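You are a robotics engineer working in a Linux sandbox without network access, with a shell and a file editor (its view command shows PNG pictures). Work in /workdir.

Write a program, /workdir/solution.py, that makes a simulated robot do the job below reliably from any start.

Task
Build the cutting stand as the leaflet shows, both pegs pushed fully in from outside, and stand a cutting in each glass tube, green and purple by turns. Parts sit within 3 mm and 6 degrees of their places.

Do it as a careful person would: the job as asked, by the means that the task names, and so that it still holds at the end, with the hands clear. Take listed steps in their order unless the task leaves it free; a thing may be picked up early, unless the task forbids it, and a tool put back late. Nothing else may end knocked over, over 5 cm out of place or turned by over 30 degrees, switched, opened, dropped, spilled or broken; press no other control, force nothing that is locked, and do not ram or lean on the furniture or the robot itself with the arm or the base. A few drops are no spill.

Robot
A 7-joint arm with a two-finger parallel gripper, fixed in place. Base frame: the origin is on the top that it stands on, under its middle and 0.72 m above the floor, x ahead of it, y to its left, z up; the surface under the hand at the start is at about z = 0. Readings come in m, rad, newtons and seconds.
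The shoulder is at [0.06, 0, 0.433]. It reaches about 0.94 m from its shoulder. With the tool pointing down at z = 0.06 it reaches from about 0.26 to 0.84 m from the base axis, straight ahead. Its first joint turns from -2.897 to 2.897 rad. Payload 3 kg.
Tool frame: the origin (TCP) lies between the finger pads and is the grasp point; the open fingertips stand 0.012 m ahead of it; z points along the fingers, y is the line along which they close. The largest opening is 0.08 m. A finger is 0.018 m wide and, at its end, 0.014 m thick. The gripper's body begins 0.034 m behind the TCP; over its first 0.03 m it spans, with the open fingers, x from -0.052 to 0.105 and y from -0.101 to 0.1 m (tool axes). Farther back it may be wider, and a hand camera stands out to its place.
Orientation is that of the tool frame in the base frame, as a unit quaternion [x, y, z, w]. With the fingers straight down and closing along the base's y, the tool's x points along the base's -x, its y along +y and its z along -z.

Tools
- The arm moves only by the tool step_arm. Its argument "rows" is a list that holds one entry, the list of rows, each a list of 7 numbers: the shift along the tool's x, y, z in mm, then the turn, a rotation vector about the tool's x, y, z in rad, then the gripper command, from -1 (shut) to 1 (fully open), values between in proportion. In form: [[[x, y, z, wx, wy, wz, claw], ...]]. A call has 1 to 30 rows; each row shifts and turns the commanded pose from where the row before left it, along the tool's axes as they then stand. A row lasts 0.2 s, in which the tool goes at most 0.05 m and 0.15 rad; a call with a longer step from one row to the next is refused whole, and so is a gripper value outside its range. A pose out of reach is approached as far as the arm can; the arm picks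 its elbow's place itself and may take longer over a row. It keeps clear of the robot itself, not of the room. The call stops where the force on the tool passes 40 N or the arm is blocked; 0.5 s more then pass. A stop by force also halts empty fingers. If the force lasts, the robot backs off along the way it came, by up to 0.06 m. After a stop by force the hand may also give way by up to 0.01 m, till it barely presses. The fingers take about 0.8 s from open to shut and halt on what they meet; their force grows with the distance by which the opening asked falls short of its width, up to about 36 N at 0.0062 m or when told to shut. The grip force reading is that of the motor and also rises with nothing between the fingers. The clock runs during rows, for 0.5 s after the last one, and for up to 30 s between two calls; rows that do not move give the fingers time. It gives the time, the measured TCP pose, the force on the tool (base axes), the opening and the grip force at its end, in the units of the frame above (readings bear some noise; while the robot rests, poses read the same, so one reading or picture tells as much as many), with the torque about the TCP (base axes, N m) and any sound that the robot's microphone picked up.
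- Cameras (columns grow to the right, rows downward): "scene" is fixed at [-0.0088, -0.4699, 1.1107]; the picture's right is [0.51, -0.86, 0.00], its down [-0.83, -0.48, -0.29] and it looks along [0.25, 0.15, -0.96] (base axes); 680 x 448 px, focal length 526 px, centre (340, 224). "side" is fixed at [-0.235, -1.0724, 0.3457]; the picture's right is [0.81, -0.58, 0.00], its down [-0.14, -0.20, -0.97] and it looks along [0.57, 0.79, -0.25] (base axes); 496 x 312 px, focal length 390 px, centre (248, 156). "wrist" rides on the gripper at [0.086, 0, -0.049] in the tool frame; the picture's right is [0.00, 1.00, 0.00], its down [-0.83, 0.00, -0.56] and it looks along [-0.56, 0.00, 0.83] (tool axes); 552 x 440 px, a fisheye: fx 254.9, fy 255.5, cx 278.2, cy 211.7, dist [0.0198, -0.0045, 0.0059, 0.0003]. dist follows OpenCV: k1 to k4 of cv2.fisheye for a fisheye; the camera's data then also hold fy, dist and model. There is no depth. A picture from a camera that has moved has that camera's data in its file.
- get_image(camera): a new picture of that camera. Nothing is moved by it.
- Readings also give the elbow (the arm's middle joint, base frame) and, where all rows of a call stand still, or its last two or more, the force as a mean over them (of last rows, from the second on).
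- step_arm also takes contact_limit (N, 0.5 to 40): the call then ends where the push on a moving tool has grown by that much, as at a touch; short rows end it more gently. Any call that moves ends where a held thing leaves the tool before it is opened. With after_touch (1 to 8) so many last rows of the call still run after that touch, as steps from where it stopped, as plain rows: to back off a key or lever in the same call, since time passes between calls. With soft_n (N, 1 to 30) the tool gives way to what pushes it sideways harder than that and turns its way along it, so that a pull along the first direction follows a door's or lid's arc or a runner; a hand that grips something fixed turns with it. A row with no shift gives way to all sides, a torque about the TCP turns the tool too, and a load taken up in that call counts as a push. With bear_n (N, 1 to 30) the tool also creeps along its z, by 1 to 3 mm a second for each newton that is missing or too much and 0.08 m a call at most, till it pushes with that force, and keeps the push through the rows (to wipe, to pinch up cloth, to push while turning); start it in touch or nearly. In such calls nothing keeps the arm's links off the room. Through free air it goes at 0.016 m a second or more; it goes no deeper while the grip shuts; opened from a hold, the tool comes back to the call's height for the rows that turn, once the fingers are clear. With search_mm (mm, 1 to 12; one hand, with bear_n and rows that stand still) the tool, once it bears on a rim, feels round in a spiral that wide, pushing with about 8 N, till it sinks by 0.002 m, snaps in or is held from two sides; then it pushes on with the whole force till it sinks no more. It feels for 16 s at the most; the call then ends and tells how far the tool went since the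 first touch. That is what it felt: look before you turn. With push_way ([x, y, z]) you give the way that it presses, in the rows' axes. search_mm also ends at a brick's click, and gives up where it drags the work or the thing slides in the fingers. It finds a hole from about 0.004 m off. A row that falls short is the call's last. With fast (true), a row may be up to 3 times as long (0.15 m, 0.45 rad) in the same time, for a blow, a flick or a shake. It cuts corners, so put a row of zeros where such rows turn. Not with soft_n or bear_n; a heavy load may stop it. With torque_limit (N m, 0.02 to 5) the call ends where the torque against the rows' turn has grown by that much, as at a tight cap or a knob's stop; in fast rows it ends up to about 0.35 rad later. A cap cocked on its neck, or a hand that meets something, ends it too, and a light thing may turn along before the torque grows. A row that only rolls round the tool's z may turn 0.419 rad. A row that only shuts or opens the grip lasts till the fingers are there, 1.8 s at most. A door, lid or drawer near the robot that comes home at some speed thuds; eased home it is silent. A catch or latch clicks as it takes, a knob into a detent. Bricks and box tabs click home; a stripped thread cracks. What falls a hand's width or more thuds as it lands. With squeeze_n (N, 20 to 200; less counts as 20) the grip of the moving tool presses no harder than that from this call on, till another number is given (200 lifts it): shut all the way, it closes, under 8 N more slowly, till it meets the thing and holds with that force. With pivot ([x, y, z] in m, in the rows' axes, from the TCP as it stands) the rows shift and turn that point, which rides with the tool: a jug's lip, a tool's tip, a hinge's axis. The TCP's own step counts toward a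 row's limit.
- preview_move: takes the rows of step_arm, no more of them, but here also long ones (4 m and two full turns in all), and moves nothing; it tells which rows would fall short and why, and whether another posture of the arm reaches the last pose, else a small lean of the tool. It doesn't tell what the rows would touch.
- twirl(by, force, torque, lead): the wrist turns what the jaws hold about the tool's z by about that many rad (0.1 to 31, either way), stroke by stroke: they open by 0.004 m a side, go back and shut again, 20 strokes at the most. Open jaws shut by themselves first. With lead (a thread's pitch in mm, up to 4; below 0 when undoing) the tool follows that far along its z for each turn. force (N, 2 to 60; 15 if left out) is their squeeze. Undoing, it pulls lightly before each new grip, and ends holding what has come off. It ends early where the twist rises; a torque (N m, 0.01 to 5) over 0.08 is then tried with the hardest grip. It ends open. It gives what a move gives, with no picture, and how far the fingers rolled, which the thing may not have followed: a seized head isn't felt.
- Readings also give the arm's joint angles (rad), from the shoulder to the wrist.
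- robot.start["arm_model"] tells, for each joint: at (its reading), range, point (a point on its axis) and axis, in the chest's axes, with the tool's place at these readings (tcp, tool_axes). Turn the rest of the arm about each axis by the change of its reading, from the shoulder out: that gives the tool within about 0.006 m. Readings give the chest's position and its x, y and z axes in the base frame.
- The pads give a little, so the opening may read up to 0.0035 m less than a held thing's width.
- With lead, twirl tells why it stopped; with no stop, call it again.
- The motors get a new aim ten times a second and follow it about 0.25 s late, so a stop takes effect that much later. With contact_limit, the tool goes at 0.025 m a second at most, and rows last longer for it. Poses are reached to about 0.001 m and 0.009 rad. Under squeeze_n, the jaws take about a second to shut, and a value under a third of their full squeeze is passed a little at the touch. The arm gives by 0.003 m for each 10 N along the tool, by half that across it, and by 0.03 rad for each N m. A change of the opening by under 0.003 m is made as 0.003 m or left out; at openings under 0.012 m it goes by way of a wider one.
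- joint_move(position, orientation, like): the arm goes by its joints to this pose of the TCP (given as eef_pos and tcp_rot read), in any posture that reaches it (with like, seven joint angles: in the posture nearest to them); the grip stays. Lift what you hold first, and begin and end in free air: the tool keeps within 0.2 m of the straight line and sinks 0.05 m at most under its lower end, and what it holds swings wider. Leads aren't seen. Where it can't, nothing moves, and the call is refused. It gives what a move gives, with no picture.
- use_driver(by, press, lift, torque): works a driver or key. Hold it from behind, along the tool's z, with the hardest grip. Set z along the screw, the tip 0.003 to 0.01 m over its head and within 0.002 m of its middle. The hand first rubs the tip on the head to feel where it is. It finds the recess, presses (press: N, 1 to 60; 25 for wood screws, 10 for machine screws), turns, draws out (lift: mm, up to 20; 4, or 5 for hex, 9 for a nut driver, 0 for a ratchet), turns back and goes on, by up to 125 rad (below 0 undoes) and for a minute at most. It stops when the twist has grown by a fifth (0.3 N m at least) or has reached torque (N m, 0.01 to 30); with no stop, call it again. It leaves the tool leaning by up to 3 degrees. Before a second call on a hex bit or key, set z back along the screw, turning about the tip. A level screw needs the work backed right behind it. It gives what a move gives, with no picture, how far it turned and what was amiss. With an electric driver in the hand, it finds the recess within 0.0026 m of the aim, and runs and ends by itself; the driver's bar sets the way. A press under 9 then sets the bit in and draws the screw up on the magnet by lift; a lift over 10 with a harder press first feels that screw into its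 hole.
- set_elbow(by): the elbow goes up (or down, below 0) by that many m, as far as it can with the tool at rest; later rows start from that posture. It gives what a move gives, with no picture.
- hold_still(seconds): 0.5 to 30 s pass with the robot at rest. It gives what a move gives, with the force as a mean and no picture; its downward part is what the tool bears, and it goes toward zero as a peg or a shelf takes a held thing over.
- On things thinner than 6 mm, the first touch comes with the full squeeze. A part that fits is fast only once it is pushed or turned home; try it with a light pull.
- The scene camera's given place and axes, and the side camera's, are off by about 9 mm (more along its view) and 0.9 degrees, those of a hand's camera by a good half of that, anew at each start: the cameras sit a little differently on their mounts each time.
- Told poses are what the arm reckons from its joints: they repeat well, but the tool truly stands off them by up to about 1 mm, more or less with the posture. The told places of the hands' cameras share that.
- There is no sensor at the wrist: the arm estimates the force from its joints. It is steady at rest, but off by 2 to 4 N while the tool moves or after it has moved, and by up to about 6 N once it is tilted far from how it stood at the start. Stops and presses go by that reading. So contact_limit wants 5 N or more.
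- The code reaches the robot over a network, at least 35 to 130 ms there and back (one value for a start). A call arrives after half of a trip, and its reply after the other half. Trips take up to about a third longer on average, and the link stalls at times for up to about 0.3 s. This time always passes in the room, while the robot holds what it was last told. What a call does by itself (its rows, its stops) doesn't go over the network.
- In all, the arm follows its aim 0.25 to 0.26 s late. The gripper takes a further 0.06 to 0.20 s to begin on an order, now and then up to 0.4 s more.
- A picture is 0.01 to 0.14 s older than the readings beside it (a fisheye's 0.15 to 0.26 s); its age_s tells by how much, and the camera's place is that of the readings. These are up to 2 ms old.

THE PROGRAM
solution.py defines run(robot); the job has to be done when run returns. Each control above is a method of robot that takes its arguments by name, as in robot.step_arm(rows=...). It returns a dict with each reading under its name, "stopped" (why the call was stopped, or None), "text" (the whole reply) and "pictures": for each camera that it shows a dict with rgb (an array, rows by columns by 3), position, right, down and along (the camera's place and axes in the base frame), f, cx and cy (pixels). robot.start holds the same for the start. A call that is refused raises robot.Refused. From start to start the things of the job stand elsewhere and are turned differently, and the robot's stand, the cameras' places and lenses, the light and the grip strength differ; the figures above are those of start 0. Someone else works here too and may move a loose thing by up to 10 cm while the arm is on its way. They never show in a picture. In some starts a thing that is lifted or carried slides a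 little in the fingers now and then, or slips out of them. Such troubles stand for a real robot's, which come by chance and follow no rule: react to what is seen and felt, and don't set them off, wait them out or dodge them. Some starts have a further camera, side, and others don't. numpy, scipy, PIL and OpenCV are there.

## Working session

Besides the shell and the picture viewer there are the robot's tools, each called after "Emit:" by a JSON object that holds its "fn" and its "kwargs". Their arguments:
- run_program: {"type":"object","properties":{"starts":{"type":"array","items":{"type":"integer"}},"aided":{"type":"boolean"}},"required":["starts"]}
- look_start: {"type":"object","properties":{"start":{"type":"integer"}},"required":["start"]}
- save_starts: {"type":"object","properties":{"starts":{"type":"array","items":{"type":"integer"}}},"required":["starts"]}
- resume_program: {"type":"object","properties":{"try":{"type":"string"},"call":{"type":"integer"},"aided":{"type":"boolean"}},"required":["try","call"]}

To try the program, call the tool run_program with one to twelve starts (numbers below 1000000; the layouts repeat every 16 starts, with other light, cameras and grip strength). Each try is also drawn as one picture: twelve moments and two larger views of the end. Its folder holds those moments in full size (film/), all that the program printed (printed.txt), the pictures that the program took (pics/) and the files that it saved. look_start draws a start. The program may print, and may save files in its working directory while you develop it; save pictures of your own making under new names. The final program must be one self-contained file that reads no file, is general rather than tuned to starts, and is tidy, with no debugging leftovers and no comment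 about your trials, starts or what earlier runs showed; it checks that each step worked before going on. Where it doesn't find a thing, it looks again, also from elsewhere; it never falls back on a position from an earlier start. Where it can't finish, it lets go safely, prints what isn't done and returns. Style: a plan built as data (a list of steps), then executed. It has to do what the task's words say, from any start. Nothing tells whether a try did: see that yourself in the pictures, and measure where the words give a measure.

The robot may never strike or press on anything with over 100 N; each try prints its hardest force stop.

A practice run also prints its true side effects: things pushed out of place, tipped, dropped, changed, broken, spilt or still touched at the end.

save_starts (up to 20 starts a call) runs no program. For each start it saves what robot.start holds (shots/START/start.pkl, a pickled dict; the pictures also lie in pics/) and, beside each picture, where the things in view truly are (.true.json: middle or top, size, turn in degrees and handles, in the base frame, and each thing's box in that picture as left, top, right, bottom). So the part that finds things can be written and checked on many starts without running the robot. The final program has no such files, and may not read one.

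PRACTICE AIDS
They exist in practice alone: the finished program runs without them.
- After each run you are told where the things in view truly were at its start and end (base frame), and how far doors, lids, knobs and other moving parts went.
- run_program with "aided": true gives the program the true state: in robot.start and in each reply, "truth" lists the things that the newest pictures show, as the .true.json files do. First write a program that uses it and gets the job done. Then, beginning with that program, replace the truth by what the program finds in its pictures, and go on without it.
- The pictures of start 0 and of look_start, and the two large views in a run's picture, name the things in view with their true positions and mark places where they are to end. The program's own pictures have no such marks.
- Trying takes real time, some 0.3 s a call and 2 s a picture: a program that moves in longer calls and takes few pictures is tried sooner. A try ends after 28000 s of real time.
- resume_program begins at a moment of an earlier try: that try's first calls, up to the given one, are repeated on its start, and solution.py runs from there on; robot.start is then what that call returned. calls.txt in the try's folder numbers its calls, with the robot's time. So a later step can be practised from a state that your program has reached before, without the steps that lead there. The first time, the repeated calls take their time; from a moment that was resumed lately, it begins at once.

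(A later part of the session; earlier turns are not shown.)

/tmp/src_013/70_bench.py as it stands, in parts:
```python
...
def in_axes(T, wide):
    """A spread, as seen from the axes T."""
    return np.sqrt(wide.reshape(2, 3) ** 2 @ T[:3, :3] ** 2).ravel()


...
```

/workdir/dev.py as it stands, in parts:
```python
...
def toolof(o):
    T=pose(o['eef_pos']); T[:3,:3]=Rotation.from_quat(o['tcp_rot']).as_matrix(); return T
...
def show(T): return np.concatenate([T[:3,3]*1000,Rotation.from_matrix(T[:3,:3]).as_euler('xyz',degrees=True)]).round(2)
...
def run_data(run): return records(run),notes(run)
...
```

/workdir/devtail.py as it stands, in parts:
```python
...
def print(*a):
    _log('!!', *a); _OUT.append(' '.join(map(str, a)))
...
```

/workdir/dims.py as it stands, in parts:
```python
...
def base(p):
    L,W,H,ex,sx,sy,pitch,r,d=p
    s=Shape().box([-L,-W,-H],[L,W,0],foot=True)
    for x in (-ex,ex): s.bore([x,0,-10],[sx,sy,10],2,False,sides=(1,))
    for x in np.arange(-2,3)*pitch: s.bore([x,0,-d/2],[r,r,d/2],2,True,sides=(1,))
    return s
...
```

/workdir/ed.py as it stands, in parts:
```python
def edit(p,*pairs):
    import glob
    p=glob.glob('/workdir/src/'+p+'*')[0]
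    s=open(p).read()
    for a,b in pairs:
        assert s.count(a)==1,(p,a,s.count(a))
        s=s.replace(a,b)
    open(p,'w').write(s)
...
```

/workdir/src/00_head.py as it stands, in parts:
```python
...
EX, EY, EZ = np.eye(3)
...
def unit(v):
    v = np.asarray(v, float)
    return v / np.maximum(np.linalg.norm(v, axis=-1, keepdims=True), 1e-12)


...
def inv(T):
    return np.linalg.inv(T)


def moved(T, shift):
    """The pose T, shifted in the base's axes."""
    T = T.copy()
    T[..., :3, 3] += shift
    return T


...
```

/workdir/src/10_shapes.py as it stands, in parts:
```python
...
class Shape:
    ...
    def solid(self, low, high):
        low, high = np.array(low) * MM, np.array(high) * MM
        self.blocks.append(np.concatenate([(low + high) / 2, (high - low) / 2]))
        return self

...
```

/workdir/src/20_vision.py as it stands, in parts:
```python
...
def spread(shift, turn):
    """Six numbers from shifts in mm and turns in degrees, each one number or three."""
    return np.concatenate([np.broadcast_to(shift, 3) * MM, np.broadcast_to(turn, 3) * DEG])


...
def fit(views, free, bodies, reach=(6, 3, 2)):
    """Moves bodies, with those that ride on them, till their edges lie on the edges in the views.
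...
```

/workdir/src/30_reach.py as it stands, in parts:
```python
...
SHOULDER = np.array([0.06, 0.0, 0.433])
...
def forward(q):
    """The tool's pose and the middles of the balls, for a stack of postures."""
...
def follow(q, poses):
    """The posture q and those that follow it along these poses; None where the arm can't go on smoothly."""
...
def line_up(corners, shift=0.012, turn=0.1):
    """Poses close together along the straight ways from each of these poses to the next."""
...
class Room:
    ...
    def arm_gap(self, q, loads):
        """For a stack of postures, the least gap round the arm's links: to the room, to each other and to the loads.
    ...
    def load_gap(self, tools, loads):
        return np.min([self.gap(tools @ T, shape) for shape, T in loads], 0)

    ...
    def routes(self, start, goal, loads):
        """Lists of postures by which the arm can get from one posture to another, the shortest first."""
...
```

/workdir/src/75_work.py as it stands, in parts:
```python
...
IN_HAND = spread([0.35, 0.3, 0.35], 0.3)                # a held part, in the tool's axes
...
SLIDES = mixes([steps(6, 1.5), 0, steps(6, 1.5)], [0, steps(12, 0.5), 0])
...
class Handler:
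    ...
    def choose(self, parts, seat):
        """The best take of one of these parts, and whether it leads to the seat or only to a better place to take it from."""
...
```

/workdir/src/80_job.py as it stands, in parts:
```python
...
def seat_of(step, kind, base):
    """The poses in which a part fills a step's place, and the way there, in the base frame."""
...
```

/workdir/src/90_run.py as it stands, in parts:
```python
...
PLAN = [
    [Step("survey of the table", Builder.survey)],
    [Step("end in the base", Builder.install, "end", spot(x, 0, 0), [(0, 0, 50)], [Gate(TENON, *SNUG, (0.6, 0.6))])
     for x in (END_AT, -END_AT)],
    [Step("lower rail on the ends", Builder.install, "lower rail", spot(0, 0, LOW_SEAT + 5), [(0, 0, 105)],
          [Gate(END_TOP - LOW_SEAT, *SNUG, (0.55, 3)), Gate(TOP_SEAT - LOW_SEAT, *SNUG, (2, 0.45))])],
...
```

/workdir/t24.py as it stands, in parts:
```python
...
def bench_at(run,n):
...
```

```bash
cd /workdir && cat src/90_run* devtail.py build.sh ed.py lg.sh mkres.py t22.py t24.py t26.py dev.py; ls runs
```

```text
# ---------------------------------------------------------------- the plan

# A step: what it's called, its action, the part, the part's place in the base's axes, the way there as shifts in mm,
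# and the gates on that way.
Step = collections.namedtuple("Step", "text action part place way gates", defaults=[None] * 4)
SNUG = (3.5, 5, 2.5)

LOCK_RAIL = [Step("peg fully in its end", Builder.install, "peg", spot(side * 123.9, 0, PEG_HEIGHT, 90 + 90 * side),
                  [(side * 34, 0, 35), (side * 34, 0, 0)], [Gate(24, 4, 12, 3.5, (0.9, 0.9)), Gate(14, 3, 16, 4, (0.9, 0.9))])
             for side in (1, -1)]
STAND_CUTTINGS = [Step(f"{colour} cutting in tube {tube + 1}", Builder.install, f"{colour} cutting",
                       spot(-HOLES[tube], 0, 4 - CUP_DEPTH), [(0, 0, 135)], [Gate(TUBE_LENGTH - 4, 12, 20, 10, (4, 4))])
                  for tube, colour in enumerate(("green", "purple", "green", "purple", "green"))]

# The stages in their order; within a stage, a step that fails is tried again after the others.
PLAN = [
    [Step("survey of the table", Builder.survey)],
    [Step("end in the base", Builder.install, "end", spot(x, 0, 0), [(0, 0, 50)], [Gate(TENON, *SNUG, (0.6, 0.6))])
     for x in (END_AT, -END_AT)],
    [Step("lower rail on the ends", Builder.install, "lower rail", spot(0, 0, LOW_SEAT + 5), [(0, 0, 105)],
          [Gate(END_TOP - LOW_SEAT, *SNUG, (0.55, 3)), Gate(TOP_SEAT - LOW_SEAT, *SNUG, (2, 0.45))])],
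    [Step("top rail on the ends", Builder.install, "top rail", spot(0, 0, TOP_SEAT + 5), [(0, 0, 63)],
          [Gate(END_TOP - TOP_SEAT, *SNUG, (0.55, 1.5))])],
    LOCK_RAIL,
    [Step(f"tube {tube + 1} in the stand", Builder.install, "tube", spot(-x, 0, -CUP_DEPTH), [(0, 0, 135)],
          [Gate(seat + 5, 11, 8, 4, (1.2, 1.2)) for seat in (TOP_SEAT, LOW_SEAT)]) for tube, x in enumerate(HOLES)],
    STAND_CUTTINGS,
    LOCK_RAIL + STAND_CUTTINGS,
]
TRIES = 5


def work_through(stage, builder):
    """Carries out the steps of a stage; gives those that failed for good."""
    queue, failed = collections.deque((step, 1) for step in stage), []
    while queue:
        step, tries = queue.popleft()
        checkpoint(builder, step)  # dev
        try:
            step.action(builder, step)
        except builder.arm.mishaps as trouble:
            isinstance(trouble, Trouble) or print(_tb.format_exc())  # dev
            print(f"{step.text}: {trouble}")
            if tries < TRIES:
                queue.append((step, tries + 1))
            else:
                failed.append(step)
    return failed


def run(robot):
    builder = Builder(Bench(Arm(robot)))
    for index, stage in enumerate(PLAN):
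        failed = work_through(stage, builder)
        if failed:
            builder.let_go()
            undone = failed + [step for later in PLAN[index + 1:-1] for step in later]
            print("Not done: " + "; ".join(step.text for step in undone))
            break
    else:
        print("The stand is built, with a cutting in each tube.")


# dev recorder
import pickle as _pickle, time as _time, traceback as _tb
np.set_printoptions(precision=2, suppress=True, linewidth=200)
_S = {'n': 0, 'bench': None, 't': 0}
import builtins as _bi
def _log(*a):
    with open('log.txt', 'a') as f: _bi.print(*a, file=f)
_OUT = []
def print(*a):
    _log('!!', *a); _OUT.append(' '.join(map(str, a)))
def show(T): return np.concatenate([T[:3, 3] * 1000, Rotation.from_matrix(T[:3, :3]).as_euler('xyz', degrees=True)]).round(2)
def _state(bench):
    every = list(dict.fromkeys(bench.bodies + bench.parts)); w = _S.get('worker')
    return dict(known=[b in bench.bodies for b in every], homes=[(every.index(b), T) for b, T in w.homes.items()], opening=bench.arm.opening,
                grip=None if w.grip is None else tuple(w.grip), anchor=w.anchor, way_out=w.way_out, step=_S.get('step'), aim=bench.arm.aim,
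                bodies=[(b.name, b.kind, b.colour, b.at().copy(), b.T.copy(), b.parent.name if b.parent else None) for b in every],
                mounts={k: m.T.copy() for k, m in bench.arm.mounts.items()}, tool=bench.arm.T.copy())
def note(*a):
    _log(f'[{_S["n"]}]', *a)
    if _S['bench'] is not None:
        with open('notes.pkl', 'ab') as f: _pickle.dump((_S['n'], str(a[0]), _state(_S['bench'])), f)
def checkpoint(worker, step):
    _S['bench'] = worker.bench; _S['worker'] = worker; _S['step'] = [(i, j) for i, st in enumerate(PLAN) for j, x in enumerate(st) if x is step][0]
    note('=== step', step[0], 't', _S['t'], 'cpu', round(_time.process_time()))
class _Rec:
    def __init__(s, r):
        s.r, s.start, s.Refused, s.f = r, r.start, r.Refused, open('rec.pkl', 'wb')
        _pickle.dump(('start', {}, dict(r.start)), s.f)
    def __getattr__(s, name):
        def call(**kw):
            _S['n'] += 1
            try:
                out = getattr(s.r, name)(**kw)
            except s.Refused as e:
                _pickle.dump((name, kw, str(e)), s.f); s.f.flush(); _log(f'  [{_S["n"]}] REFUSED {name}: {e}'); raise
            _pickle.dump((name, kw, dict(out)), s.f); s.f.flush()
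            _S['t'] = out.get('time_s', _S['t'])
            if name != 'get_image' and out.get('stopped'): _log(f'  [{_S["n"]}] STOP {out["stopped"].replace("stopped in ", "").replace(": the force on the tool changed by as much as was asked; the commanded pose now lies on the row" + chr(39) + "s line, as far along as the tool got", " touch")} F={out.get("force")}')
            if name != 'get_image' and 'sound' in out.get('text', ''): _log(f'  [{_S["n"]}]', [l for l in out['text'].split('\n') if 'sound' in l])
            return out
        return call
_run = run
def run(robot):
    t = _time.time()
    try:
        _run(_Rec(robot))
    except Exception:
        print(_tb.format_exc())
    _bi.print(len(_OUT), 'messages; last:', ' | '.join(x[-400:] if 'Traceback' in x else x[:90] for x in _OUT[-2:]), 'real', round(_time.time() - t))
#!/bin/bash
cd /workdir
if [ "$1" = final ]; then cat src/*.py | grep -v '# dev$' > solution.py; else cat src/*.py devtail.py > solution.py; fi
[ -n "$2" ] && cat $2 >> solution.py
python -c "import ast;ast.parse(open('solution.py').read())" && wc -l solution.py
def edit(p,*pairs):
    import glob
    p=glob.glob('/workdir/src/'+p+'*')[0]
    s=open(p).read()
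    for a,b in pairs:
        assert s.count(a)==1,(p,a,s.count(a))
        s=s.replace(a,b)
    open(p,'w').write(s)
def between(p,a,b,new):
    import glob
    p=glob.glob('/workdir/src/'+p+'*')[0]
    s=open(p).read()
    assert s.count(a)==1,(p,a,s.count(a))
    i=s.index(a); j=s.index(b,i) if b else len(s)
    open(p,'w').write(s[:i]+new+s[j:])
#!/bin/bash
# lg.sh run from to : compact log
f=$(ls -d /workdir/runs/$1*|head -1); f=$( [ -f $f/log.txt ] && echo $f/log.txt || echo $f/printed.txt )
sed -E 's/t=[0-9.]+ step_arm stopped: stopped in (row [0-9]+): the force on the tool changed.*got/STOP \1/; s/Match\(share=([0-9]\.[0-9]{1,2})[0-9]*, count=([0-9]+)\)/\1 \2/; s/ +/ /g; s/\[ /[/g; s/ \]/]/g' $f | awk -v a=${2:-0} -v b=${3:-99999} '{ if (match($0,/^ ?\[[0-9]+\]/)) { n=substr($0,RSTART,RLENGTH); gsub(/[^0-9]/,"",n); n+=0 } if (n>=a && n<=b) print }'
"""python mkres.py run n extra.py : dev build that restores the bench as noted at call n, then runs go(worker) of extra.py"""
import sys,pickle,base64,subprocess,glob
run,n,extra=sys.argv[1],int(sys.argv[2]),sys.argv[3]
f=open(sorted(glob.glob(f'/workdir/runs/{run}*/notes.pkl'))[0],'rb'); N=[]
while True:
    try: N.append(pickle.load(f))
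    except Exception: break
st=[x for x in N if x[0]<=n][-1]
print('state from note',st[0],st[1])
code=f'''
import base64 as _b64
_STATE=_pickle.loads(_b64.b64decode({base64.b64encode(pickle.dumps(st[2]))!r}))
'''+open('/workdir/restore.py').read()+open(extra).read()
open('/tmp/extra_res.py','w').write(code)
subprocess.run(['/workdir/build.sh','dev','/tmp/extra_res.py'])
from t14 import *
for s in map(int,sys.argv[1:]):
    b=setup(s); print('start',s,show(b.base.T)); dry(b,True)
from dev import *
def bench_at(run,n):
    L,N=run_data(run); st=[x for x in N if x[0]<=n][-1][2]
    m=n
    while isinstance(L[m][2],str) or 'eef_pos' not in L[m][2]: m-=1
    class R: start=dict(L[m][2]); Refused=Trouble
    R.start['pictures']=L[0][2]['pictures']
    arm=Arm(R); arm.first={c:View(p,arm.mounts[c],toolof(L[0][2]),.08) for c,p in L[0][2]['pictures'].items()}
    bench=Bench(arm); w=Builder(bench)
    for k,T in st['mounts'].items(): arm.mounts[k].T=T
    pool=[bench.board,bench.tray,bench.base,bench.leaflet,bench.counter]+bench.parts+bench.bodies
    by={'hand':arm.hand,'board':bench.board,'tray':bench.tray,'base':bench.base,None:None}
    every=[]; bench.bodies=[]
    for (name,kind,col,W,T,par),known in zip(st['bodies'],st['known']):
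        c=[b for b in pool if b.name==name]
        if c: b=c[0]; pool.remove(b)
        else: b=Body(name,cutting_shape(),kind=kind,colour=col); bench.parts.append(b)
        b.T,b.parent=T,by[par]; every.append(b)
        if known: bench.bodies.append(b)
        if par=='hand': w.part=b
    arm.opening=st['opening']; w.anchor=st['anchor']; w.way_out=st['way_out']
    if st['grip']: w.grip=Grip(*st['grip'])
    for k,T in st['homes']: w.homes[every[k]]=T
    return w
if __name__=='__main__':
    w=bench_at('013_start4',574); b=w.bench; L,_=run_data('013_start4')
    for n in range(568,575): print(n,show(toolof(L[n][2])),np.array(L[n][2]['joint angles']),L[n][2]['stopped'])
    q=np.array(L[569][2]['joint angles']); room=b.room(); loads=b.loads()
    print(show(forward(q)[0]), room.arm_gap(q[None],loads), room.load_gap(forward(q[None])[0],loads))
    step=PLAN[5][3]; put=w.plan_put(seat_of(step,'tube',b.base.T)); print(put.q, show(forward(put.q)[0]))
    print(room.arm_gap(put.q[None],loads), room.load_gap(forward(put.q[None])[0],loads))
    print(list(itertools.islice(room.routes(q,put.q,loads),2)))
from t24 import *
def survey_of(run):
    L,N=run_data(run); n=[x[0] for x in N if x[0]>0][0]; w=bench_at(run,n); b=w.bench
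    st=[x for x in N if x[0]>0][0][2]
    pics=[k for k in range(1,n+1) if L[k][0]=='get_image']
    sc=[k for k in pics if L[k][1]['camera']=='scene'][-1]
    wr=[k for k in pics if k<sc and L[k][1]['camera']=='wrist']
    b.bodies=[x for x in b.bodies if x.kind!='cutting']; b.parts=[x for x in b.parts if x.kind!='cutting']
    return b,[view_at(run,k,st['mounts']) for k in wr[-5:]]
if __name__=='__main__':
    b,views=survey_of(sys.argv[1]); ims=[]
    for v in views[1:]:
        cs=[Body('c',cutting_shape(),b.board.T@spot(x,115,SHEET),kind='cutting',colour='green') for x in RACK_HOLES]
        c=v.project(carry(b.board.T,[0,.115,.08])).astype(int)
        ims.append(draw(v,cs,[],2,gain=min(2.5,110/np.median(v.rgb)),crop=[max(c[0]-150,0),max(c[1]-110,0),c[0]+150,c[1]+110]))
        for col in CUTTINGS:
            print(col,[('%d/%d'%tuple(np.sum(tinted(v,col,carry(c.T,SPINE[13:]),b.bodies),1))) for c in cs],end=' ')
        print()
    save(tile(ims,2),'ov')
import glob,pickle,sys,json,time
_src=''.join(open(f).read() for f in sorted(glob.glob('/workdir/src/*.py')))
exec(compile(_src,'solution_dev','exec'))
from sheet import sheet
from PIL import Image
np.set_printoptions(precision=3,suppress=True,linewidth=170)
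def draw(view,bodies,others=(),zoom=2,gain=1.0,flip=True,crop=None):
    im=cv2.resize(np.clip(view.rgb*gain,0,255).astype(np.uint8),None,fx=zoom,fy=zoom,interpolation=cv2.INTER_CUBIC)
    for b in bodies:
        P=view.edges(b,list(bodies)+list(others))
        held=b.chain()[-1].name=='hand'
        if getattr(b,'colour',None) is not None:
            P=np.array([[0,0,z] for z in range(0,158,6)]+[[0,y,132] for y in (-34,-22,-10,10,22,34)])*MM
            P=np.repeat(carry(b.at(view.tool),P)[:,None],5,1)
        if not len(P): continue
        uv=(view.project(P)+.5)*zoom-.5
        for u in uv[:,2]:
            if np.abs(u).max()<1e4: cv2.circle(im,tuple(int(x*16) for x in u),12 if zoom>1 else 6,(255,0,0) if held or getattr(b,'colour',None) else (0,255,0),-1,cv2.LINE_AA,4)
    if crop is not None: im=im[crop[1]*zoom:crop[3]*zoom,crop[0]*zoom:crop[2]*zoom]
    return im[::-1,::-1] if flip and view.dist is not None else im
def toolof(o):
    T=pose(o['eef_pos']); T[:3,:3]=Rotation.from_quat(o['tcp_rot']).as_matrix(); return T
def P(x,y,z,yaw): return pose([x,y,z],[0,0,yaw*DEG])
def show(T): return np.concatenate([T[:3,3]*1000,Rotation.from_matrix(T[:3,:3]).as_euler('xyz',degrees=True)]).round(2)
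def orth(view,T,xr,yr,res,grid=10,gain=1.0):
    """plane z=0 of pose T; ranges in mm; y up"""
    from PIL import ImageDraw
    xs=np.arange(xr[0],xr[1],res);ys=np.arange(yr[1],yr[0],-res)
    X,Y=np.meshgrid(xs,ys)
    uv=view.project(carry(T,np.stack([X,Y,0*X],-1)*MM)).astype(np.float32)
    im=np.clip(cv2.remap(view.rgb,uv[...,0],uv[...,1],cv2.INTER_CUBIC)*gain,0,255).astype(np.uint8)
    if grid:
        I=Image.fromarray(im);D=ImageDraw.Draw(I,'RGBA')
        for x in np.arange(np.ceil(xr[0]/grid)*grid,xr[1],grid):
            c=(x-xr[0])/res; D.line([(c,0),(c,len(ys))],fill=(0,255,255,45)); D.text((c+1,0),f'{x:.0f}',fill=(255,255,0))
        for y in np.arange(np.ceil(yr[0]/grid)*grid,yr[1],grid):
            c=(yr[1]-y)/res; D.line([(0,c),(len(xs),c)],fill=(0,255,255,45)); D.text((0,c),f'{y:.0f}',fill=(255,255,0))
        im=np.array(I)
    return im
def true_bodies(s):
    from util import truth
    t=truth(s); g=lambda n:[x for x in t if x['name']==n]
    out={}
    b=g('cutting stand base')[0]; out['base']=Body('base',base_shape(),P(*b['centre'][:2],.022,b['yaw']))
    lo=np.array(g('lower rail')[0]['centre']); 
    if g('top rail'): y=unit((np.array(g('top rail')[0]['centre'])-lo)*[1,1,0])
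    else: y=unit((lo-np.array(b['centre']))*[1,1,0])
    yw=g('lower rail')[0]['yaw']
    if heading((yw+90)*DEG)@y<0: yw+=180
    T=P(lo[0],lo[1],0,yw); out['tray']=Body('tray',tray_shape(),T)
    out['low']=Body('low',rail_shape(40.6),T@pose([0,0,.02])); out['top']=Body('top',rail_shape(28.8),T@pose([0,.087,.02]))
    for k,x in enumerate((5,85)): out[f'end{k}']=Body('end',end_shape(),T@P(x*MM,-.09,.026,90))
    for k,x in enumerate((-112,-67)): out[f'peg{k}']=Body('peg',peg_shape(),T@P(x*MM,-.0926,.015,90))
    tb=np.array([x['centre'] for x in g('glass tube')]); c=tb.mean(0); x=unit(tb[-1]-tb[0])
    if x@(c-lo)<0: x=-x
    T=frame([c[0],c[1],0],EZ,x); out['board']=Body('board',board_shape(),T)
    for k in range(5):
        out[f'tube{k}']=Body('tube',tube_shape(),T@pose([(k-2)*.05,0,.008]))
    return out
def records(run):
    f=open(sorted(glob.glob(f'/workdir/runs/{run}*/rec.pkl'))[0],'rb'); out=[]
    while True:
        try: out.append(pickle.load(f))
        except Exception: return out
class EndOfReplay(BaseException): pass
class Replay:
    class Refused(Exception): pass
    def __init__(s,run,stop=None):
        s.L=records(run); s.start=s.L[0][2]; s.n=0; s.stop=stop
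    def __getattr__(s,name):
        def call(**kw):
            s.n+=1
            if s.n>=len(s.L) or (s.stop and s.n>s.stop): raise EndOfReplay()
            n,k,o=s.L[s.n]
            if n!=name: print('DIVERGED at',s.n,n,name); raise EndOfReplay()
            if isinstance(o,str): raise s.Refused(o)
            return o
        return call
RUNS={0:'005_start0',7:'005_start7',**{s:f'006_start{s}' for s in (1,2,3,4,5,6,8)},**{s:f'007_start{s}' for s in range(9,16)}}
class PicArm(Arm):
    """plays back only the pictures of a run"""
    def __init__(s,run):
        s.L=records(run)
        class R: start=s.L[0][2]; Refused=Trouble
        Arm.__init__(s,R)
        s.pics={c:[o for n,k,o in s.L[1:] if n=='get_image' and k['camera']==c] for c in ('wrist','scene')}
        s.prev={id(o):p for (_,_,p),(n,k,o) in zip(s.L,s.L[1:])}
    def glide(s,*a,**k): return True
    def look(s,camera='wrist'):
        o=s.pics[camera].pop(0); r=o
        while 'eef_pos' not in r: r=s.prev[id(r)]
        s._note(r); v=s._view(camera,o['pictures'][camera]); s.hand.T=v.tool; return v
class PicBench(Bench):
    def look_at(s,*a,**k): return s.arm.look()
def surveyed(s):
    """bench with saved survey result and the survey's views"""
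    b=PicBench(PicArm(RUNS[s])); a=b.arm
    T,M=pickle.load(open(f'/workdir/v/survey{s}.pkl','rb'))
    for n in T: getattr(b,n).T=T[n]
    for k in M: a.mounts[k].T=M[k]
    for x in (b.board,b.tray,b.base): b.bodies+=b.group(x)
    b.bodies.append(b.leaflet)
    views=[a.look() for _ in range(len(a.pics['wrist']))]
    a.look('scene'); views.append(a.look('scene'))
    return b,views
def tile(ims,cols):
    h=max(i.shape[0] for i in ims); w=max(i.shape[1] for i in ims)
    out=np.zeros((h*-(-len(ims)//cols),w*cols,3),np.uint8)
    for k,i in enumerate(ims): out[k//cols*h:k//cols*h+i.shape[0],k%cols*w:k%cols*w+i.shape[1]]=i
    return out
def save(im,name): Image.fromarray(np.ascontiguousarray(im)).save(f'/workdir/v/{name}.png')
def note(*a): pass
SHAPES={'table':table_shape,'mounting':mounting_shape,'board':board_shape,'tray':tray_shape,'base':base_shape,'leaflet':leaflet_shape,'counter':counter_shape,
 'lower rail':lambda:rail_shape(40.6),'top rail':lambda:rail_shape(28.8),'end':end_shape,'peg':peg_shape,'tube':tube_shape,'green cutting':cutting_shape,'purple cutting':cutting_shape}
def notes(run):
    f=open(sorted(glob.glob(f'/workdir/runs/{run}*/notes.pkl'))[0],'rb'); out=[]
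    while True:
        try: out.append(pickle.load(f))
        except Exception: return out
@functools.lru_cache(2)
def run_data(run): return records(run),notes(run)
def view_at(run,n,mounts):
    L,_=run_data(run)
    while L[n][0]!='get_image': n-=1
    m=n
    while isinstance(L[m][2],str) or 'eef_pos' not in L[m][2]: m-=1
    cam=L[n][1]['camera']; mt=Mount(); mt.T=mounts.get(cam,np.eye(4))
    return View(L[n][2]['pictures'][cam],mt,toolof(L[m][2]),round(L[m][2]['width'],3))
def state_at(run,n,first=True):
    """view of the picture at or before call n, and the bodies as noted first at or after n"""
    L,N=run_data(run); c=[x for x in N if x[0]>=n]; st=c[0][2] if first else [x for x in c if x[0]==c[0][0]][-1][2]
    v=view_at(run,n,st['mounts']); hand=Body('hand',None,v.tool); B=[]
    for name,kind,col,W,T,par in st['bodies']:
        if name not in SHAPES: continue
        b=Body(name,SHAPES[name](),W,kind=kind,colour=col); b.par=par
        if par=='hand': b.parent=hand; b.T=T
        B.append(b)
    for b in B:
        if b.par and b.par!='hand': b.ride([x for x in B if x.name==b.par][0])
    return v,B
002_start0
003_start7
004_start0
005_start0
005_start7
006_start1
006_start2
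006_start3
006_start4
006_start5
006_start6
006_start8
007_start10
007_start11
007_start12
007_start13
007_start14
007_start15
007_start9
008_start14
008_start3
008_start5
008_start7
009_start14
010_start14
011_start14
012_start14
013_start4
013_start5
013_start7
013_start9
014_start9
015_start12
015_start14
015_start4
015_start9
016_start14
016_start20
016_start25
016_start30
016_start9
017_start1
017_start12
017_start14
017_start4
017_start5
017_start7
017_start9
```

```bash
cd /workdir && cat t14.py restore.py ov.py util.py; ls runs/015_start9 | head -30; ls shots; ls v | head -80
```

```text
from dev import *
def setup(s):
    b,views=surveyed(s)
    if (b.base.T[:2,0]@b.base.T[:2,3])<0: b.base.T=b.base.T@turned(np.pi)
    for col,T in pickle.load(open(f'v/cut{s}.pkl','rb'))[:]:
        if sum(p.colour==col for p in b.parts)<(3 if col=='green' else 2):
            k=Body(col+' cutting',cutting_shape(),T,kind='cutting',colour=col); b.parts.append(k); b.bodies.append(k)
    return b
tl=lambda X:round(np.degrees(np.arccos(-X[2,2])))
def dry(b,quiet=False):
    w=Builder(b)
    for step in [x for st in PLAN[:-1] for x in st if x.part]:
        t=time.time()
        loose=[p for p in b.parts if p.name==step.part and p not in w.homes]
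        seat=seat_of(step,loose[0].kind,b.base.T); tag=''; put=None
        for k in range(3):
            try: r,direct=w.choose(loose,seat)
            except Trouble: r=None; break
            p=r.part
            if direct: put=Planner(b,p).best_put([r.grip],seat)[1]; break
            pl=Planner(b,p); pp=pl.best_put([r.grip],pl.parking())[1]; tag+=f'PARK({r.cost:.1f}) '; p.parent=None; p.T=pp.goal
        if not put: print('  ',step.text,tag,'NONE',round(time.time()-t,1)); p=loose[0]; p.parent=b.base; p.T=step.place; w.homes[p]=p.T; continue
        if tag or not quiet or r.cost>8: print('  ',step.text,tag,round(r.cost,1),'grip',(r.grip.T[:3,3]*1e3).round(),round(r.grip.width*1e3),'tilt',tl(p.at()@r.grip.T),tl(put.goal@r.grip.T),'cam',(put.goal@r.grip.T)[2,0].round(1),'lift',len(r.lift),'put',round(put.cost,1),show(inv(b.base.T)@put.goal)[[2,5]],round(time.time()-t,1),'s',flush=True)
        p.parent=b.base; p.put(put.goal)
        if p.kind=='cutting': p.T[2,3]=-.001
        w.homes[p]=p.T
        if p.kind=='peg':
            axis=unit(step.way[-1]); start=[.018*axis+h*EZ for h in (.035,0)]
            push,put=Planner(b,p).best_put(pushes(),Seat(lambda grip: ([b.base.T @ step.place], [0.0]), list(start @ b.base.T[:3, :3].T)))
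            if not quiet or not put or put.cost>5: print('   press',put and (round(put.cost,1),tl(push.T),round(yaw_of(push.T)/DEG)))
if __name__=='__main__':
  for s in map(int,sys.argv[1:]):
    b=setup(s); print('start',s); dry(b)
def restore(robot):
    r = robot.hold_still(seconds=0.5)
    robot.start = dict(r); robot.start['pictures'] = {c: robot.get_image(camera=c)['pictures'][c] for c in ('wrist', 'scene')}
    arm = Arm(robot); bench = Bench(arm); w = Builder(bench)
    for k, T in _STATE['mounts'].items(): arm.mounts[k].T = T
    pool = [bench.board, bench.tray, bench.base, bench.leaflet, bench.counter] + bench.parts + bench.bodies
    by = {'hand': arm.hand, 'board': bench.board, 'tray': bench.tray, 'base': bench.base, None: None}
    every = []; bench.bodies = []
    for (name, kind, col, W, T, par), known in zip(_STATE['bodies'], _STATE['known']):
        c = [b for b in pool if b.name == name]
        if c: b = c[0]; pool.remove(b)
        else: b = Body(name, cutting_shape(), kind=kind, colour=col); bench.parts.append(b)
        b.T, b.parent = T, by[par]; every.append(b)
        if known: bench.bodies.append(b)
        if par == 'hand': w.part = b
    arm.opening = _STATE['opening']; w.anchor = _STATE['anchor']; w.way_out = _STATE['way_out']
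    if _STATE['grip']: w.grip = Grip(*_STATE['grip'])
    for k, T in _STATE['homes']: w.homes[every[k]] = T
    _S['bench'] = bench; _S['worker'] = w
    return w
def carry_on(w, stages=99):
    i, j = _STATE['step']
    for stage in ([PLAN[i][j:]] + PLAN[i + 1:])[:stages]:
        if work_through(stage, w): print('FAILED'); break
def go(w): carry_on(w)
def _run(robot):
    go(restore(robot))
def truths(robot, cams=('wrist', 'scene')):
    out = {}
    for c in cams:
        for t in robot.get_image(camera=c).get('truth', []):
            out[(t['name'], tuple(t['centre']))] = t
    return list(out.values())
from dev import *
run=sys.argv[1]; ims=[]; zoom=2; crop=None; cols=2; raw=False
for a in sys.argv[2:]:
    if a[0]=='z': zoom=int(a[1:]); continue
    if a[0]=='c': crop=list(map(int,a[1:].split(','))); continue
    if a[0]=='k': cols=int(a[1:]); continue
    if a=='raw': raw=not raw; continue
    if a[0]=='@': run=a[1:]; continue
    v,B=state_at(run,int(a))
    sh=[b for b in B if b.kind in('base','end','rail','peg','tube','cutting','board','tray')]
    im=np.ascontiguousarray(draw(v,[] if raw else sh,[b for b in B if b not in sh],zoom,gain=min(2.5,110/np.median(v.rgb)),crop=crop))
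    cv2.putText(im,a,(8,25),0,.8,(255,255,0),2); ims.append(im)
save(tile(ims,cols),'ov')
import numpy as np, pickle, json, cv2
from PIL import Image
def load(s): return pickle.load(open(f'/workdir/shots/{s}/start.pkl','rb'))
def truth(s):
    seen={}
    for c in ['scene','side','wrist']:
        try: t=json.load(open(f'/workdir/shots/{s}/pics/000_{c}.true.json'))
        except Exception: continue
        for th in t['things']: seen[(th['name'],tuple(th['centre']))]=th
    return [seen[k] for k in sorted(seen)]
def Rc(p): return np.array([p['right'],p['down'],p['along']],float)
def ray(p,uv):
    uv=np.asarray(uv,float)
    x=(uv[...,0]-p['cx'])/p['f']; y=(uv[...,1]-p['cy'])/p.get('fy',p['f'])
    if p.get('model')=='fisheye':
        td=np.hypot(x,y); k=p['dist']; t=td.copy()
        for _ in range(10): t=td/(1+k[0]*t**2+k[1]*t**4+k[2]*t**6+k[3]*t**8)
        s=np.sin(t)/np.maximum(td,1e-9); d=np.stack([x*s,y*s,np.cos(t)],-1)
    else:
        d=np.stack([x,y,np.ones_like(x)],-1); d/=np.linalg.norm(d,axis=-1,keepdims=True)
    return d@Rc(p)
def proj(p,P):
    c=(np.asarray(P,float)-p['position'])@Rc(p).T
    if p.get('model')=='fisheye':
        r=np.hypot(c[...,0],c[...,1]); t=np.arctan2(r,c[...,2]); k=p['dist']
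        s=t*(1+k[0]*t**2+k[1]*t**4+k[2]*t**6+k[3]*t**8)/np.maximum(r,1e-9)
    else: s=1/c[...,2]
    return np.stack([p['cx']+p['f']*c[...,0]*s,p['cy']+p.get('fy',p['f'])*c[...,1]*s],-1)
def onz(p,uv,z):
    d=ray(p,uv); o=np.asarray(p['position']); return o+d*((z-o[2])/d[...,2])[...,None]
def tri(obs):
    A=np.zeros((3,3));b=np.zeros(3)
    for p,uv in obs:
        d=ray(p,uv);M=np.eye(3)-np.outer(d,d);A+=M;b+=M@np.asarray(p['position'])
    return np.linalg.solve(A,b)
from scipy.spatial.transform import Rotation as Rot
from PIL import ImageDraw
def ortho(p,O,ex,ey,xr,yr,res,grid=None,gain=1.0):
    """image with columns along ex and rows along ey; ranges in mm"""
    xs=np.arange(xr[0],xr[1],res);ys=np.arange(yr[0],yr[1],res)
    X,Y=np.meshgrid(xs,ys)
    P=np.asarray(O)+(X[...,None]*np.asarray(ex)+Y[...,None]*np.asarray(ey))/1000
    uv=proj(p,P).astype(np.float32)
    im=cv2.remap(p['rgb'],uv[...,0],uv[...,1],cv2.INTER_CUBIC)
    im=np.clip(im.astype(float)*gain,0,255).astype(np.uint8)
    if grid:
        I=Image.fromarray(im);D=ImageDraw.Draw(I,'RGBA')
        for x in np.arange(np.ceil(xr[0]/grid)*grid,xr[1],grid):
            c=(x-xr[0])/res; D.line([(c,0),(c,len(ys))],fill=(0,255,255,50)); D.text((c+1,0),f'{x:.0f}',fill=(255,255,0))
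        for y in np.arange(np.ceil(yr[0]/grid)*grid,yr[1],grid):
            c=(y-yr[0])/res; D.line([(0,c),(len(xs),c)],fill=(0,255,255,50)); D.text((0,c),f'{y:.0f}',fill=(255,255,0))
        im=np.array(I)
    return im
def tool(o): return np.array(o['eef_pos']),Rot.from_quat(o['tcp_rot']).as_matrix()
calls.txt
film
film.png
log.txt
notes.pkl
pics
printed.txt
rec.pkl
solution.py
0
1
10
11
12
13
14
15
2
3
4
5
6
7
8
9
a.png
b.png
board0.png
board1.png
board10.png
board11.png
board12.png
board13.png
board14.png
board15.png
board2.png
board3.png
board4.png
board5.png
board6.png
board7.png
board8.png
board9.png
c.png
cut0.pkl
cut1.pkl
cut10.pkl
cut11.pkl
cut12.pkl
cut13.pkl
cut14.pkl
cut15.pkl
cut2.pkl
cut3.pkl
cut4.pkl
cut5.pkl
cut6.pkl
cut7.pkl
cut8.pkl
cut9.pkl
hard.png
heads.png
ov.png
p14a.txt
p14b.txt
p15a.txt
p15b.txt
p16a.txt
p16b.txt
p19a.txt
p19b.txt
sc0.png
sc1.png
sc2.png
sc3.png
sd0.png
sd1.png
survey0.pkl
survey1.pkl
survey10.pkl
survey11.pkl
survey12.pkl
survey13.pkl
survey14.pkl
survey15.pkl
survey2.pkl
survey3.pkl
survey4.pkl
survey5.pkl
survey6.pkl
survey7.pkl
survey8.pkl
survey9.pkl
tints.png
```

```bash
cd /workdir && ./lg.sh 015_start9 400 900 | grep -E "===|take|!!|width|sight|search" | cut -c1-150 | head -90
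```

```text
[400] sight tube 0.84 14 [-0.22 0.02 -0.16 -0.09 -0.26 0.]
[400] === step green cutting in tube 1 t 625.5 cpu 78
[400] take green cutting True 2.2 [-3.39 -3.87 112.04 180. -60. 48.73]
[406] take green cutting True 2.2 [-3.72 -3.55 112.04 180. -60. 43.6]
[413] width 0.0032 squeeze 23.0 off [-0.35 0.2 -0.45 0.31 0.09 -0.08]
[437] sight green cutting Match(share=np.float64(0.9347826086956522), count=46) [1.85 9.54 13.57 2.5 -4.9 -8.44]
[440] sight green cutting Match(share=np.float64(0.7619047619047619), count=84) [2.12 11.89 3.75 -0.04 -5.08 14.25]
[440] === step purple cutting in tube 2 t 685.2 cpu 87
[440] take purple cutting True 2.9 [-3.1 -4.1 112.04 180. -60. 52.87]
[446] take purple cutting True 2.9 [-3.53 -3.74 112.04 180. -60. 46.59]
[452] width 0.0036 squeeze 22.1 off [0.12 -1.06 0.17 0.37 0.31 0.55]
[489] sight purple cutting Match(share=np.float64(0.0), count=45) [0.08 -4.45 70.53 -1.77 -0.41 2.04]
[493] sight purple cutting Match(share=np.float64(0.0), count=86) [0.09 -4.44 70.53 -1.77 -0.42 2.04]
[496] sight purple cutting Match(share=np.float64(0.0), count=131) [0.32 -4.52 71.18 -1.68 -0.6 2.94]
!! purple cutting in tube 2: the purple cutting doesn't show on the stand
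[496] === step green cutting in tube 3 t 758.5 cpu 98
[508] search purple cutting True [366.17 468.22 2.29 -80.79 52.9 -93.08]
[508] take green cutting True 4.1 [9.03 -3.11 112.35 180. -75. 160.98]
[514] take green cutting True 4.1 [9.02 -3.13 112.35 180. -75. 160.89]
[519] width 0.0024 squeeze 22.8 off [-0.02 -0.46 0.26 -0.01 0.06 0.26]
!! green cutting in tube 3: the base isn't where it was
[526] === step purple cutting in tube 4 t 811.1 cpu 104
[532] search base False [340.4 361.59 22.89 0.08 0.07 106.08]
[538] search base False [340.4 361.59 22.89 0.08 0.07 106.08]
[544] search base False [340.4 361.59 22.89 0.08 0.07 106.08]
[550] search base False [340.4 361.59 22.89 0.08 0.07 106.08]
[556] search base False [340.4 361.59 22.89 0.08 0.07 106.08]
[567] search base False [340.4 361.59 22.89 0.08 0.07 106.08]
[573] search base False [340.4 361.59 22.89 0.08 0.07 106.08]
[579] search base True [341.05 360.92 22. 0. 0. 106.07]
!! purple cutting in tube 4: the green cutting slipped out of the fingers
[579] === step green cutting in tube 5 t 907.7 cpu 124
[591] search green cutting True [105.08 445. 3.27 82.65 52.3 1.87]
[591] take green cutting False 6.6 [9.98 -3.01 118.06 22.16 79.73 -175.73]
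[598] take green cutting False 6.3 [9.43 -3.23 118.26 33.82 80.4 -166.45]
[603] width 0.0032 squeeze 22.6 off [0.26 -0.67 0.06 0.11 0.1 -0.2]
[626] search green cutting True [606.82 281.73 2.94 76.97 -63.89 -57.93]
[626] take green cutting True 2.1 [3.65 1.76 110.87 180. -75. -154.22]
[632] take green cutting True 2.0 [3.66 1.72 110.87 180. -75. -154.81]
[638] width 0.0032 squeeze 23.0 off [0.15 -0.11 0.08 0.09 0.13 -0.16]
[665] sight green cutting Match(share=np.float64(0.8913043478260869), count=46) [-0.96 -3.46 14.01 -4.3 2.39 -5.18]
[669] sight green cutting Match(share=np.float64(0.8354430379746836), count=79) [-1.15 -3.67 2.04 0.72 3.54 -11.34]
[669] === step purple cutting in tube 2 t 1055.7 cpu 143
[669] take purple cutting True 2.5 [-6.55 -4.83 113.77 180. -60. 36.4]
[675] take purple cutting True 2.4 [-6.87 -4.38 113.77 180. -60. 32.51]
[680] width 0.0032 squeeze 22.8 off [-0.24 -0.39 -0.26 -0.06 0.22 -0.2]
[703] sight purple cutting Match(share=np.float64(0.9772727272727273), count=44) [3.94 -2.05 33.98 -3.06 0.91 28.54]
[706] sight purple cutting Match(share=np.float64(0.7380952380952381), count=84) [3.63 -2.7 17.74 -5.71 -1.87 -13.5]
[706] === step green cutting in tube 3 t 1113.8 cpu 149
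[706] take green cutting False 5.6 [-5.23 9.9 121.91 -168.25 81.11 129.17]
[714] take green cutting False 5.3 [-6.48 8.24 122.14 -160.32 81.03 147.11]
!! green cutting in tube 3: no free way for the arm
[721] === step purple cutting in tube 4 t 1142.4 cpu 153
[721] take purple cutting True 5.3 [7.98 -1.92 93.72 -180. -45. 166.48]
[727] take purple cutting True 4.5 [10.63 -1.2 108.22 180. 45. -6.46]
[732] width 0.0032 squeeze 23.2 off [0.35 0.08 -0.3 0.08 -0.15 -0.07]
[755] sight purple cutting Match(share=np.float64(0.9130434782608695), count=46) [2.92 -5.39 35.73 -2.4 -7.44 -41.39]
[758] sight purple cutting Match(share=np.float64(0.7469879518072289), count=83) [2.26 -7.1 23.81 -0.84 -7.76 -40.35]
[758] === step green cutting in tube 3 t 1203.0 cpu 160
[758] take green cutting False 5.3 [-6.48 8.24 122.14 -160.32 81.03 147.11]
[765] take green cutting False 4.8 [-6.72 6.62 121.68 -160.72 79.74 153.6]
!! green cutting in tube 3: no free way for the arm
[772] === step green cutting in tube 3 t 1231.9 cpu 166
[772] take green cutting False 4.8 [-6.72 6.62 121.68 -160.72 79.74 153.6]
[779] take green cutting False 4.8 [-6.59 7.03 120.92 -175.15 82.92 137.89]
!! green cutting in tube 3: no free way for the arm
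[785] === step green cutting in tube 3 t 1258.3 cpu 171
[785] take green cutting False 4.8 [-6.59 7.03 120.92 -175.15 82.92 137.89]
[791] take green cutting False 5.1 [-7.78 7.05 122.68 176.29 83.93 134.17]
!! green cutting in tube 3: no free way for the arm
!! Not done: green cutting in tube 3
```

```bash
cd /workdir && cat > /tmp/p1.py <<'EOF'
from ed import edit,between
edit('20',
 ('''def track(body, expected, wide, jumps, views, bodies, riders=()):
    """Measures a body that is either near its expected pose or has made one of these jumps from there.

    riders are further entries for fit. Gives the match, and whether it has jumped.
''','''def track(body, expected, wide, jumps, views, bodies, riders=(), doubt=0.1):
    """Measures a body that is either near its expected pose or has made one of these jumps from there.

    riders are further entries for fit; a jump has to match better by doubt. Gives the match, and whether it has jumped.
'''),
 ('(jump, spread(1, 0.6), 0.1))','(jump, spread(1, 0.6), doubt))'))
edit('10',('''solid([-400, 470, 0], [900, 1200, 195]).solid([-400, 620, 0], [900, 1200, 450])''','''solid([-345, 424, 0], [900, 1200, 185]).solid([-345, 680, 0], [900, 1200, 450])'''))
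edit('75',
 ('IN_HAND = spread([0.35, 0.3, 0.35], 0.3) ','IN_HAND = spread([0.45, 0.3, 0.45], 0.35)'),
 ('''            match, slid = track(part, self.anchor, in_axes(part.T, IN_HAND), inv(part.T) @ SLIDES @ part.T, [view], bodies)
''','''            slides = inv(part.T) @ SLIDES @ part.T
            match, slid = track(part, self.anchor, in_axes(part.T, IN_HAND), slides, [view], bodies, doubt=0.27)
'''))
EOF
python /tmp/p1.py; cat > t27.py <<'EOF'
from t24 import *
run,n=sys.argv[1],int(sys.argv[2])
L,N=run_data(run)
for k in range(n-4,n+16):
    nm,kw,o=L[k]
    print(k,nm,o[:80] if isinstance(o,str) else (show(toolof(o)),np.array(o['joint angles']),o.get('stopped')) if 'eef_pos' in o else '')
EOF
python t27.py 015_start4 242; ./lg.sh 015_start4 230 262 | cut -c1-160
```

```text
238 step_arm (array([305.8 , 487.2 , 115.1 , 179.92, -14.93, -80.  ]), array([ 1.155,  0.637, -0.024,  2.025, -0.206,  0.707, -0.438]), None)
239 step_arm (array([306.3 , 487.4 , 150.3 , 179.92, -14.93, -80.  ]), array([ 1.148,  0.557, -0.014,  2.046, -0.202,  0.766, -0.447]), None)
240 joint_move (array([ 313.1 ,  492.6 ,  217.5 , -179.99,  -34.21,  -89.5 ]), array([ 1.154,  0.621,  0.023,  1.714, -0.241,  1.374, -0.288]), None)
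241 step_arm (array([313.  , 492.7 , 217.4 , 179.92, -34.28, -89.47]), array([ 1.154,  0.621,  0.023,  1.714, -0.243,  1.374, -0.288]), None)
242 get_image 
243 step_arm (array([ 313.1 ,  492.6 ,  258.2 , -179.99,  -34.21,  -89.5 ]), array([ 1.15 ,  0.555,  0.03 ,  1.709, -0.239,  1.442, -0.302]), None)
244 step_arm (array([ 312.6 ,  492.4 ,  297.9 , -179.99,  -34.21,  -89.5 ]), array([ 1.147,  0.499,  0.037,  1.689, -0.237,  1.517, -0.316]), None)
245 step_arm (array([ 312.8 ,  492.7 ,  337.3 , -179.99,  -34.21,  -89.5 ]), array([ 1.143,  0.454,  0.042,  1.655, -0.236,  1.595, -0.33 ]), None)
246 step_arm (array([312.7 , 493.  , 377.5 , 179.99, -34.23, -89.4 ]), array([ 1.141,  0.415,  0.049,  1.607, -0.236,  1.679, -0.346]), None)
247 step_arm (array([ 312.6 ,  493.1 ,  417.7 , -179.99,  -34.21,  -89.5 ]), array([ 1.14 ,  0.389,  0.054,  1.545, -0.237,  1.766, -0.363]), None)
248 step_arm (array([312.5 , 493.1 , 457.6 , 179.99, -34.23, -89.4 ]), array([ 1.14 ,  0.375,  0.061,  1.464, -0.243,  1.861, -0.382]), None)
249 step_arm (array([ 312.7 ,  493.1 ,  497.9 , -179.99,  -34.21,  -89.5 ]), array([ 1.14 ,  0.374,  0.065,  1.365, -0.25 ,  1.958, -0.401]), None)
250 step_arm (array([ 312.7 ,  493.7 ,  537.7 , -179.99,  -34.21,  -89.5 ]), array([ 1.143,  0.391,  0.068,  1.239, -0.26 ,  2.065, -0.424]), None)
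251 step_arm (array([ 312.4 ,  493.4 ,  577.7 , -179.99,  -34.21,  -89.5 ]), array([ 1.152,  0.431,  0.07 ,  1.075, -0.281,  2.187, -0.456]), None)
252 step_arm (array([ 312.8 ,  494.3 ,  617.6 , -179.99,  -34.21,  -89.5 ]), array([ 1.169,  0.525,  0.066,  0.819, -0.316,  2.344, -0.503]), None)
253 step_arm (array([ 312.9 ,  493.3 ,  638.7 , -179.89,  -34.28,  -89.52]), array([ 1.213,  0.679,  0.007,  0.497, -0.351,  2.503, -0.585]), None)
254 step_arm (array([ 312.4 ,  493.1 ,  639.3 , -179.92,  -34.31,  -89.43]), array([ 1.237,  0.682, -0.061,  0.492, -0.312,  2.505, -0.6  ]), None)
255 step_arm (array([ 312.1 ,  493.3 ,  640.3 , -179.89,  -34.13,  -89.52]), array([ 1.258,  0.689, -0.117,  0.478, -0.283,  2.506, -0.616]), None)
256 step_arm (array([ 311.7 ,  491.9 ,  642.2 , -179.89,  -34.13,  -89.52]), array([ 1.26 ,  0.691, -0.12 ,  0.469, -0.281,  2.513, -0.62 ]), None)
[232] stand 0.84 325 False [336.03 322.9 22.3 -0.17 -0. 100.09] lean -0.0
[232] sight peg 0.86 18 [-6.62 -0.43 0.13 -1.07 -0.07 0.33]
[232] peg out 6.61799944671354
[236] stand 0.86 133 False [335.6 322.68 22.22 -0.05 0.19 100.08] lean 0.0
[242] stand 0.85 290 False [335.43 322.25 22.14 -0.09 -0.05 100.11] lean -0.0
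[242] sight peg 0.85 21 [-1.14 -0.16 0.01 0.95 -0.06 0.93]
[242] peg out 1.1395775231152483
[242] === step peg fully in its end t 361.2 cpu 51
[242] take peg True 4.0 [-14.5 0. 6.8 180. 0. 0.]
!! peg fully in its end: no free way for the arm
[248] === step peg fully in its end t 376.6 cpu 52
[248] take peg True 4.0 [-14.5 0. 6.8 180. 0. 0.]
!! peg fully in its end: no free way for the arm
[253] === step peg fully in its end t 388.4 cpu 54
[253] take peg True 4.0 [-14.5 0. 6.8 180. 0. 0.]
!! peg fully in its end: no free way for the arm
[254] === step peg fully in its end t 389.4 cpu 54
[254] take peg True 4.0 [-14.5 0. 6.8 180. 0. 0.]
!! peg fully in its end: no free way for the arm
[255] === step peg fully in its end t 390.5 cpu 54
[255] take peg True 4.0 [-14.5 0. 6.8 180. 0. 0.]
!! peg fully in its end: no free way for the arm
!! Not done: peg fully in its end; tube 1 in the stand; tube 2 in the stand; tube 3 in the stand; tube 4 in the stand; tube 5 in the stand; green cutting in tubTraceback (most recent call last):
  File "/workdir/t27.py", line 5, in <module>
    nm,kw,o=L[k]
            ~^^^
IndexError: list index out of range
```

```bash
cd /workdir && cat > t27.py <<'EOF'
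from t24 import *
def why(room,a,b,loads):
    q=np.linspace(a,b,int(np.abs(b-a).max()/0.035)+3); tools=forward(q)[0]; places=tools[:,:3,3]
    share=np.clip((places-places[0])@unit(places[-1]-places[0]),0,np.linalg.norm(places[-1]-places[0]))
    stray=np.linalg.norm(places-places[0]-share[:,None]*unit(places[-1]-places[0]),axis=-1)
    return 'stray %.3f sink %.3f'%(stray.max(),places[[0,-1],2].min()-places[:,2].min()),(room.load_gap(tools,loads)*1e3).round()[::max(1,len(q)//12)],(room.arm_gap(q,loads)*1e3).round()[::max(1,len(q)//12)]
for run,n,stage,k in (('015_start4',242,4,1),('015_start9',714,6,2)):
    w=bench_at(run,n); b=w.bench; step=PLAN[stage][k]
    loose=[p for p in b.parts if p.name==step.part and p not in w.homes and p in b.bodies]
    take,direct=w.choose(loose,seat_of(step,loose[0].kind,b.base.T))
    room,loads=b.room(),b.loads()
    T=forward(take.q)[0]
    print(run,direct,b.arm.q,take.q,show(T),take.approach)
    print(' gaps at goal',room.load_gap(T[None],loads),room.arm_gap(take.q[None],loads))
    for height, most in ((0.06, 0), (0.15, 0.08), (0.26, 0.16)):
        outward = unit((T[:3, 3] - SHOULDER) * [1, 1, 0]); spread_out = np.clip(0.45 - outward @ (T[:3, 3] - SHOULDER), -most, most)
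        path = follow(take.q, line_up([T, moved(T, height * EZ + spread_out * outward)], 0.05)[1:])
        print(' stop',None if path is None else (path[-1],why(room,path[-1],take.q,loads)))
    print(' direct',why(room,b.arm.q,take.q,loads))
    print(list(itertools.islice(room.routes(b.arm.q,take.q,loads),1)))
EOF
python t27.py; grep -h REFUSED runs/01[3-7]*/log.txt | sed -E 's/\[[0-9]+\]//' | cut -c1-300 | sort | uniq -c | sort -rn | head
```

```text
015_start4 True [ 1.154  0.621  0.023  1.714 -0.243  1.374 -0.288] [ 0.397  0.448  0.017  2.902  0.029 -0.207 -1.216] [335.5  119.37  82.32 179.9    0.05 -88.31] [array([ 0.  , -0.  ,  0.06])]
 gaps at goal [0.022] [0.03]
 stop (array([ 0.408,  0.15 ,  0.009,  2.988,  0.033,  0.005, -1.216]), ('stray 0.002 sink 0.000', array([30., 30., 30., 30., 30., 28., 25., 25., 25., 25., 22.]), array([30., 30., 30., 30., 30., 30., 30., 30., 30., 30., 30.])))
 stop (array([ 0.253, -0.078,  0.162,  2.79 ,  0.034,  0.43 , -1.216]), ('stray 0.014 sink 0.000', array([30., 30., 30., 30., 30., 30., 30., 30., 30., 30., 30., 30., 30., 30., 30., 29., 22., 17., 19., 22., 22.]), array([30., 30., 30., 30., 30., 30., 30., 30., 30., 30., 30., 30., 30., 30., 30., 30., 30., 30., 30., 30., 30.])))
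 stop (array([ 0.422, -0.165, -0.013,  2.508, -0.001,  0.8  , -1.191]), ('stray 0.040 sink 0.000', array([30., 30., 30., 30., 30., 30., 30., 30., 30., 30., 30., 30., 29., 17., 19., 22.]), array([30., 30., 30., 30., 30., 30., 30., 30., 30., 30., 30., 30., 30., 30., 30., 30.])))
 direct ('stray 0.076 sink 0.008', array([ 30.,  30.,  29.,  23.,  14.,  -1.,  -5.,  -9., -13., -13., -11.,   0.]), array([30., 30., 30., 30., 30., 30., 30., 30., 30., 30., 30., 30.]))
[]
015_start9 False [ 1.314  0.272  0.182  2.763  1.009  0.155 -0.293] [0.909 0.487 0.3   2.626 0.965 0.344 1.654] [ 152.85  324.19   76.23 -154.84   -4.74   97.27] [array([ 0.026, -0.001,  0.054])]
 gaps at goal [0.023] [0.03]
 stop (array([0.944, 0.25 , 0.259, 2.717, 0.854, 0.484, 1.804]), ('stray 0.002 sink 0.000', array([17., 13., 12., 13., 13., 16., 18., 21., 23.]), array([30., 30., 30., 30., 30., 30., 30., 30., 30.])))
 stop (array([ 1.568,  0.11 , -0.385,  2.535,  0.677,  0.788,  2.054]), ('stray 0.018 sink 0.000', array([ 27.,  23.,  16.,   9.,   1.,  -5.,  -8., -11.,  -8., -15., -19., -17., -13., -13., -10.,  -6.,  -2.,   3.,   8.,  13.,  18.,  23.]), array([30., 30., 30., 30., 30., 30., 30., 30., 30., 30., 30., 30., 30., 30., 30., 30., 30., 30., 30., 30., 30., 30.])))
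 stop None
 direct ('stray 0.001 sink 0.000', array([30., 30., 30., 30., 30., 30., 30., 30., 30., 20., 14., 15., 12., 14., 19.]), array([30., 30., 30., 30., 30., 30., 30., 30., 30., 30., 30., 30., 30., 30., 30.]))
[]
     82    REFUSED joint_move: it found no way there; nothing moved
```

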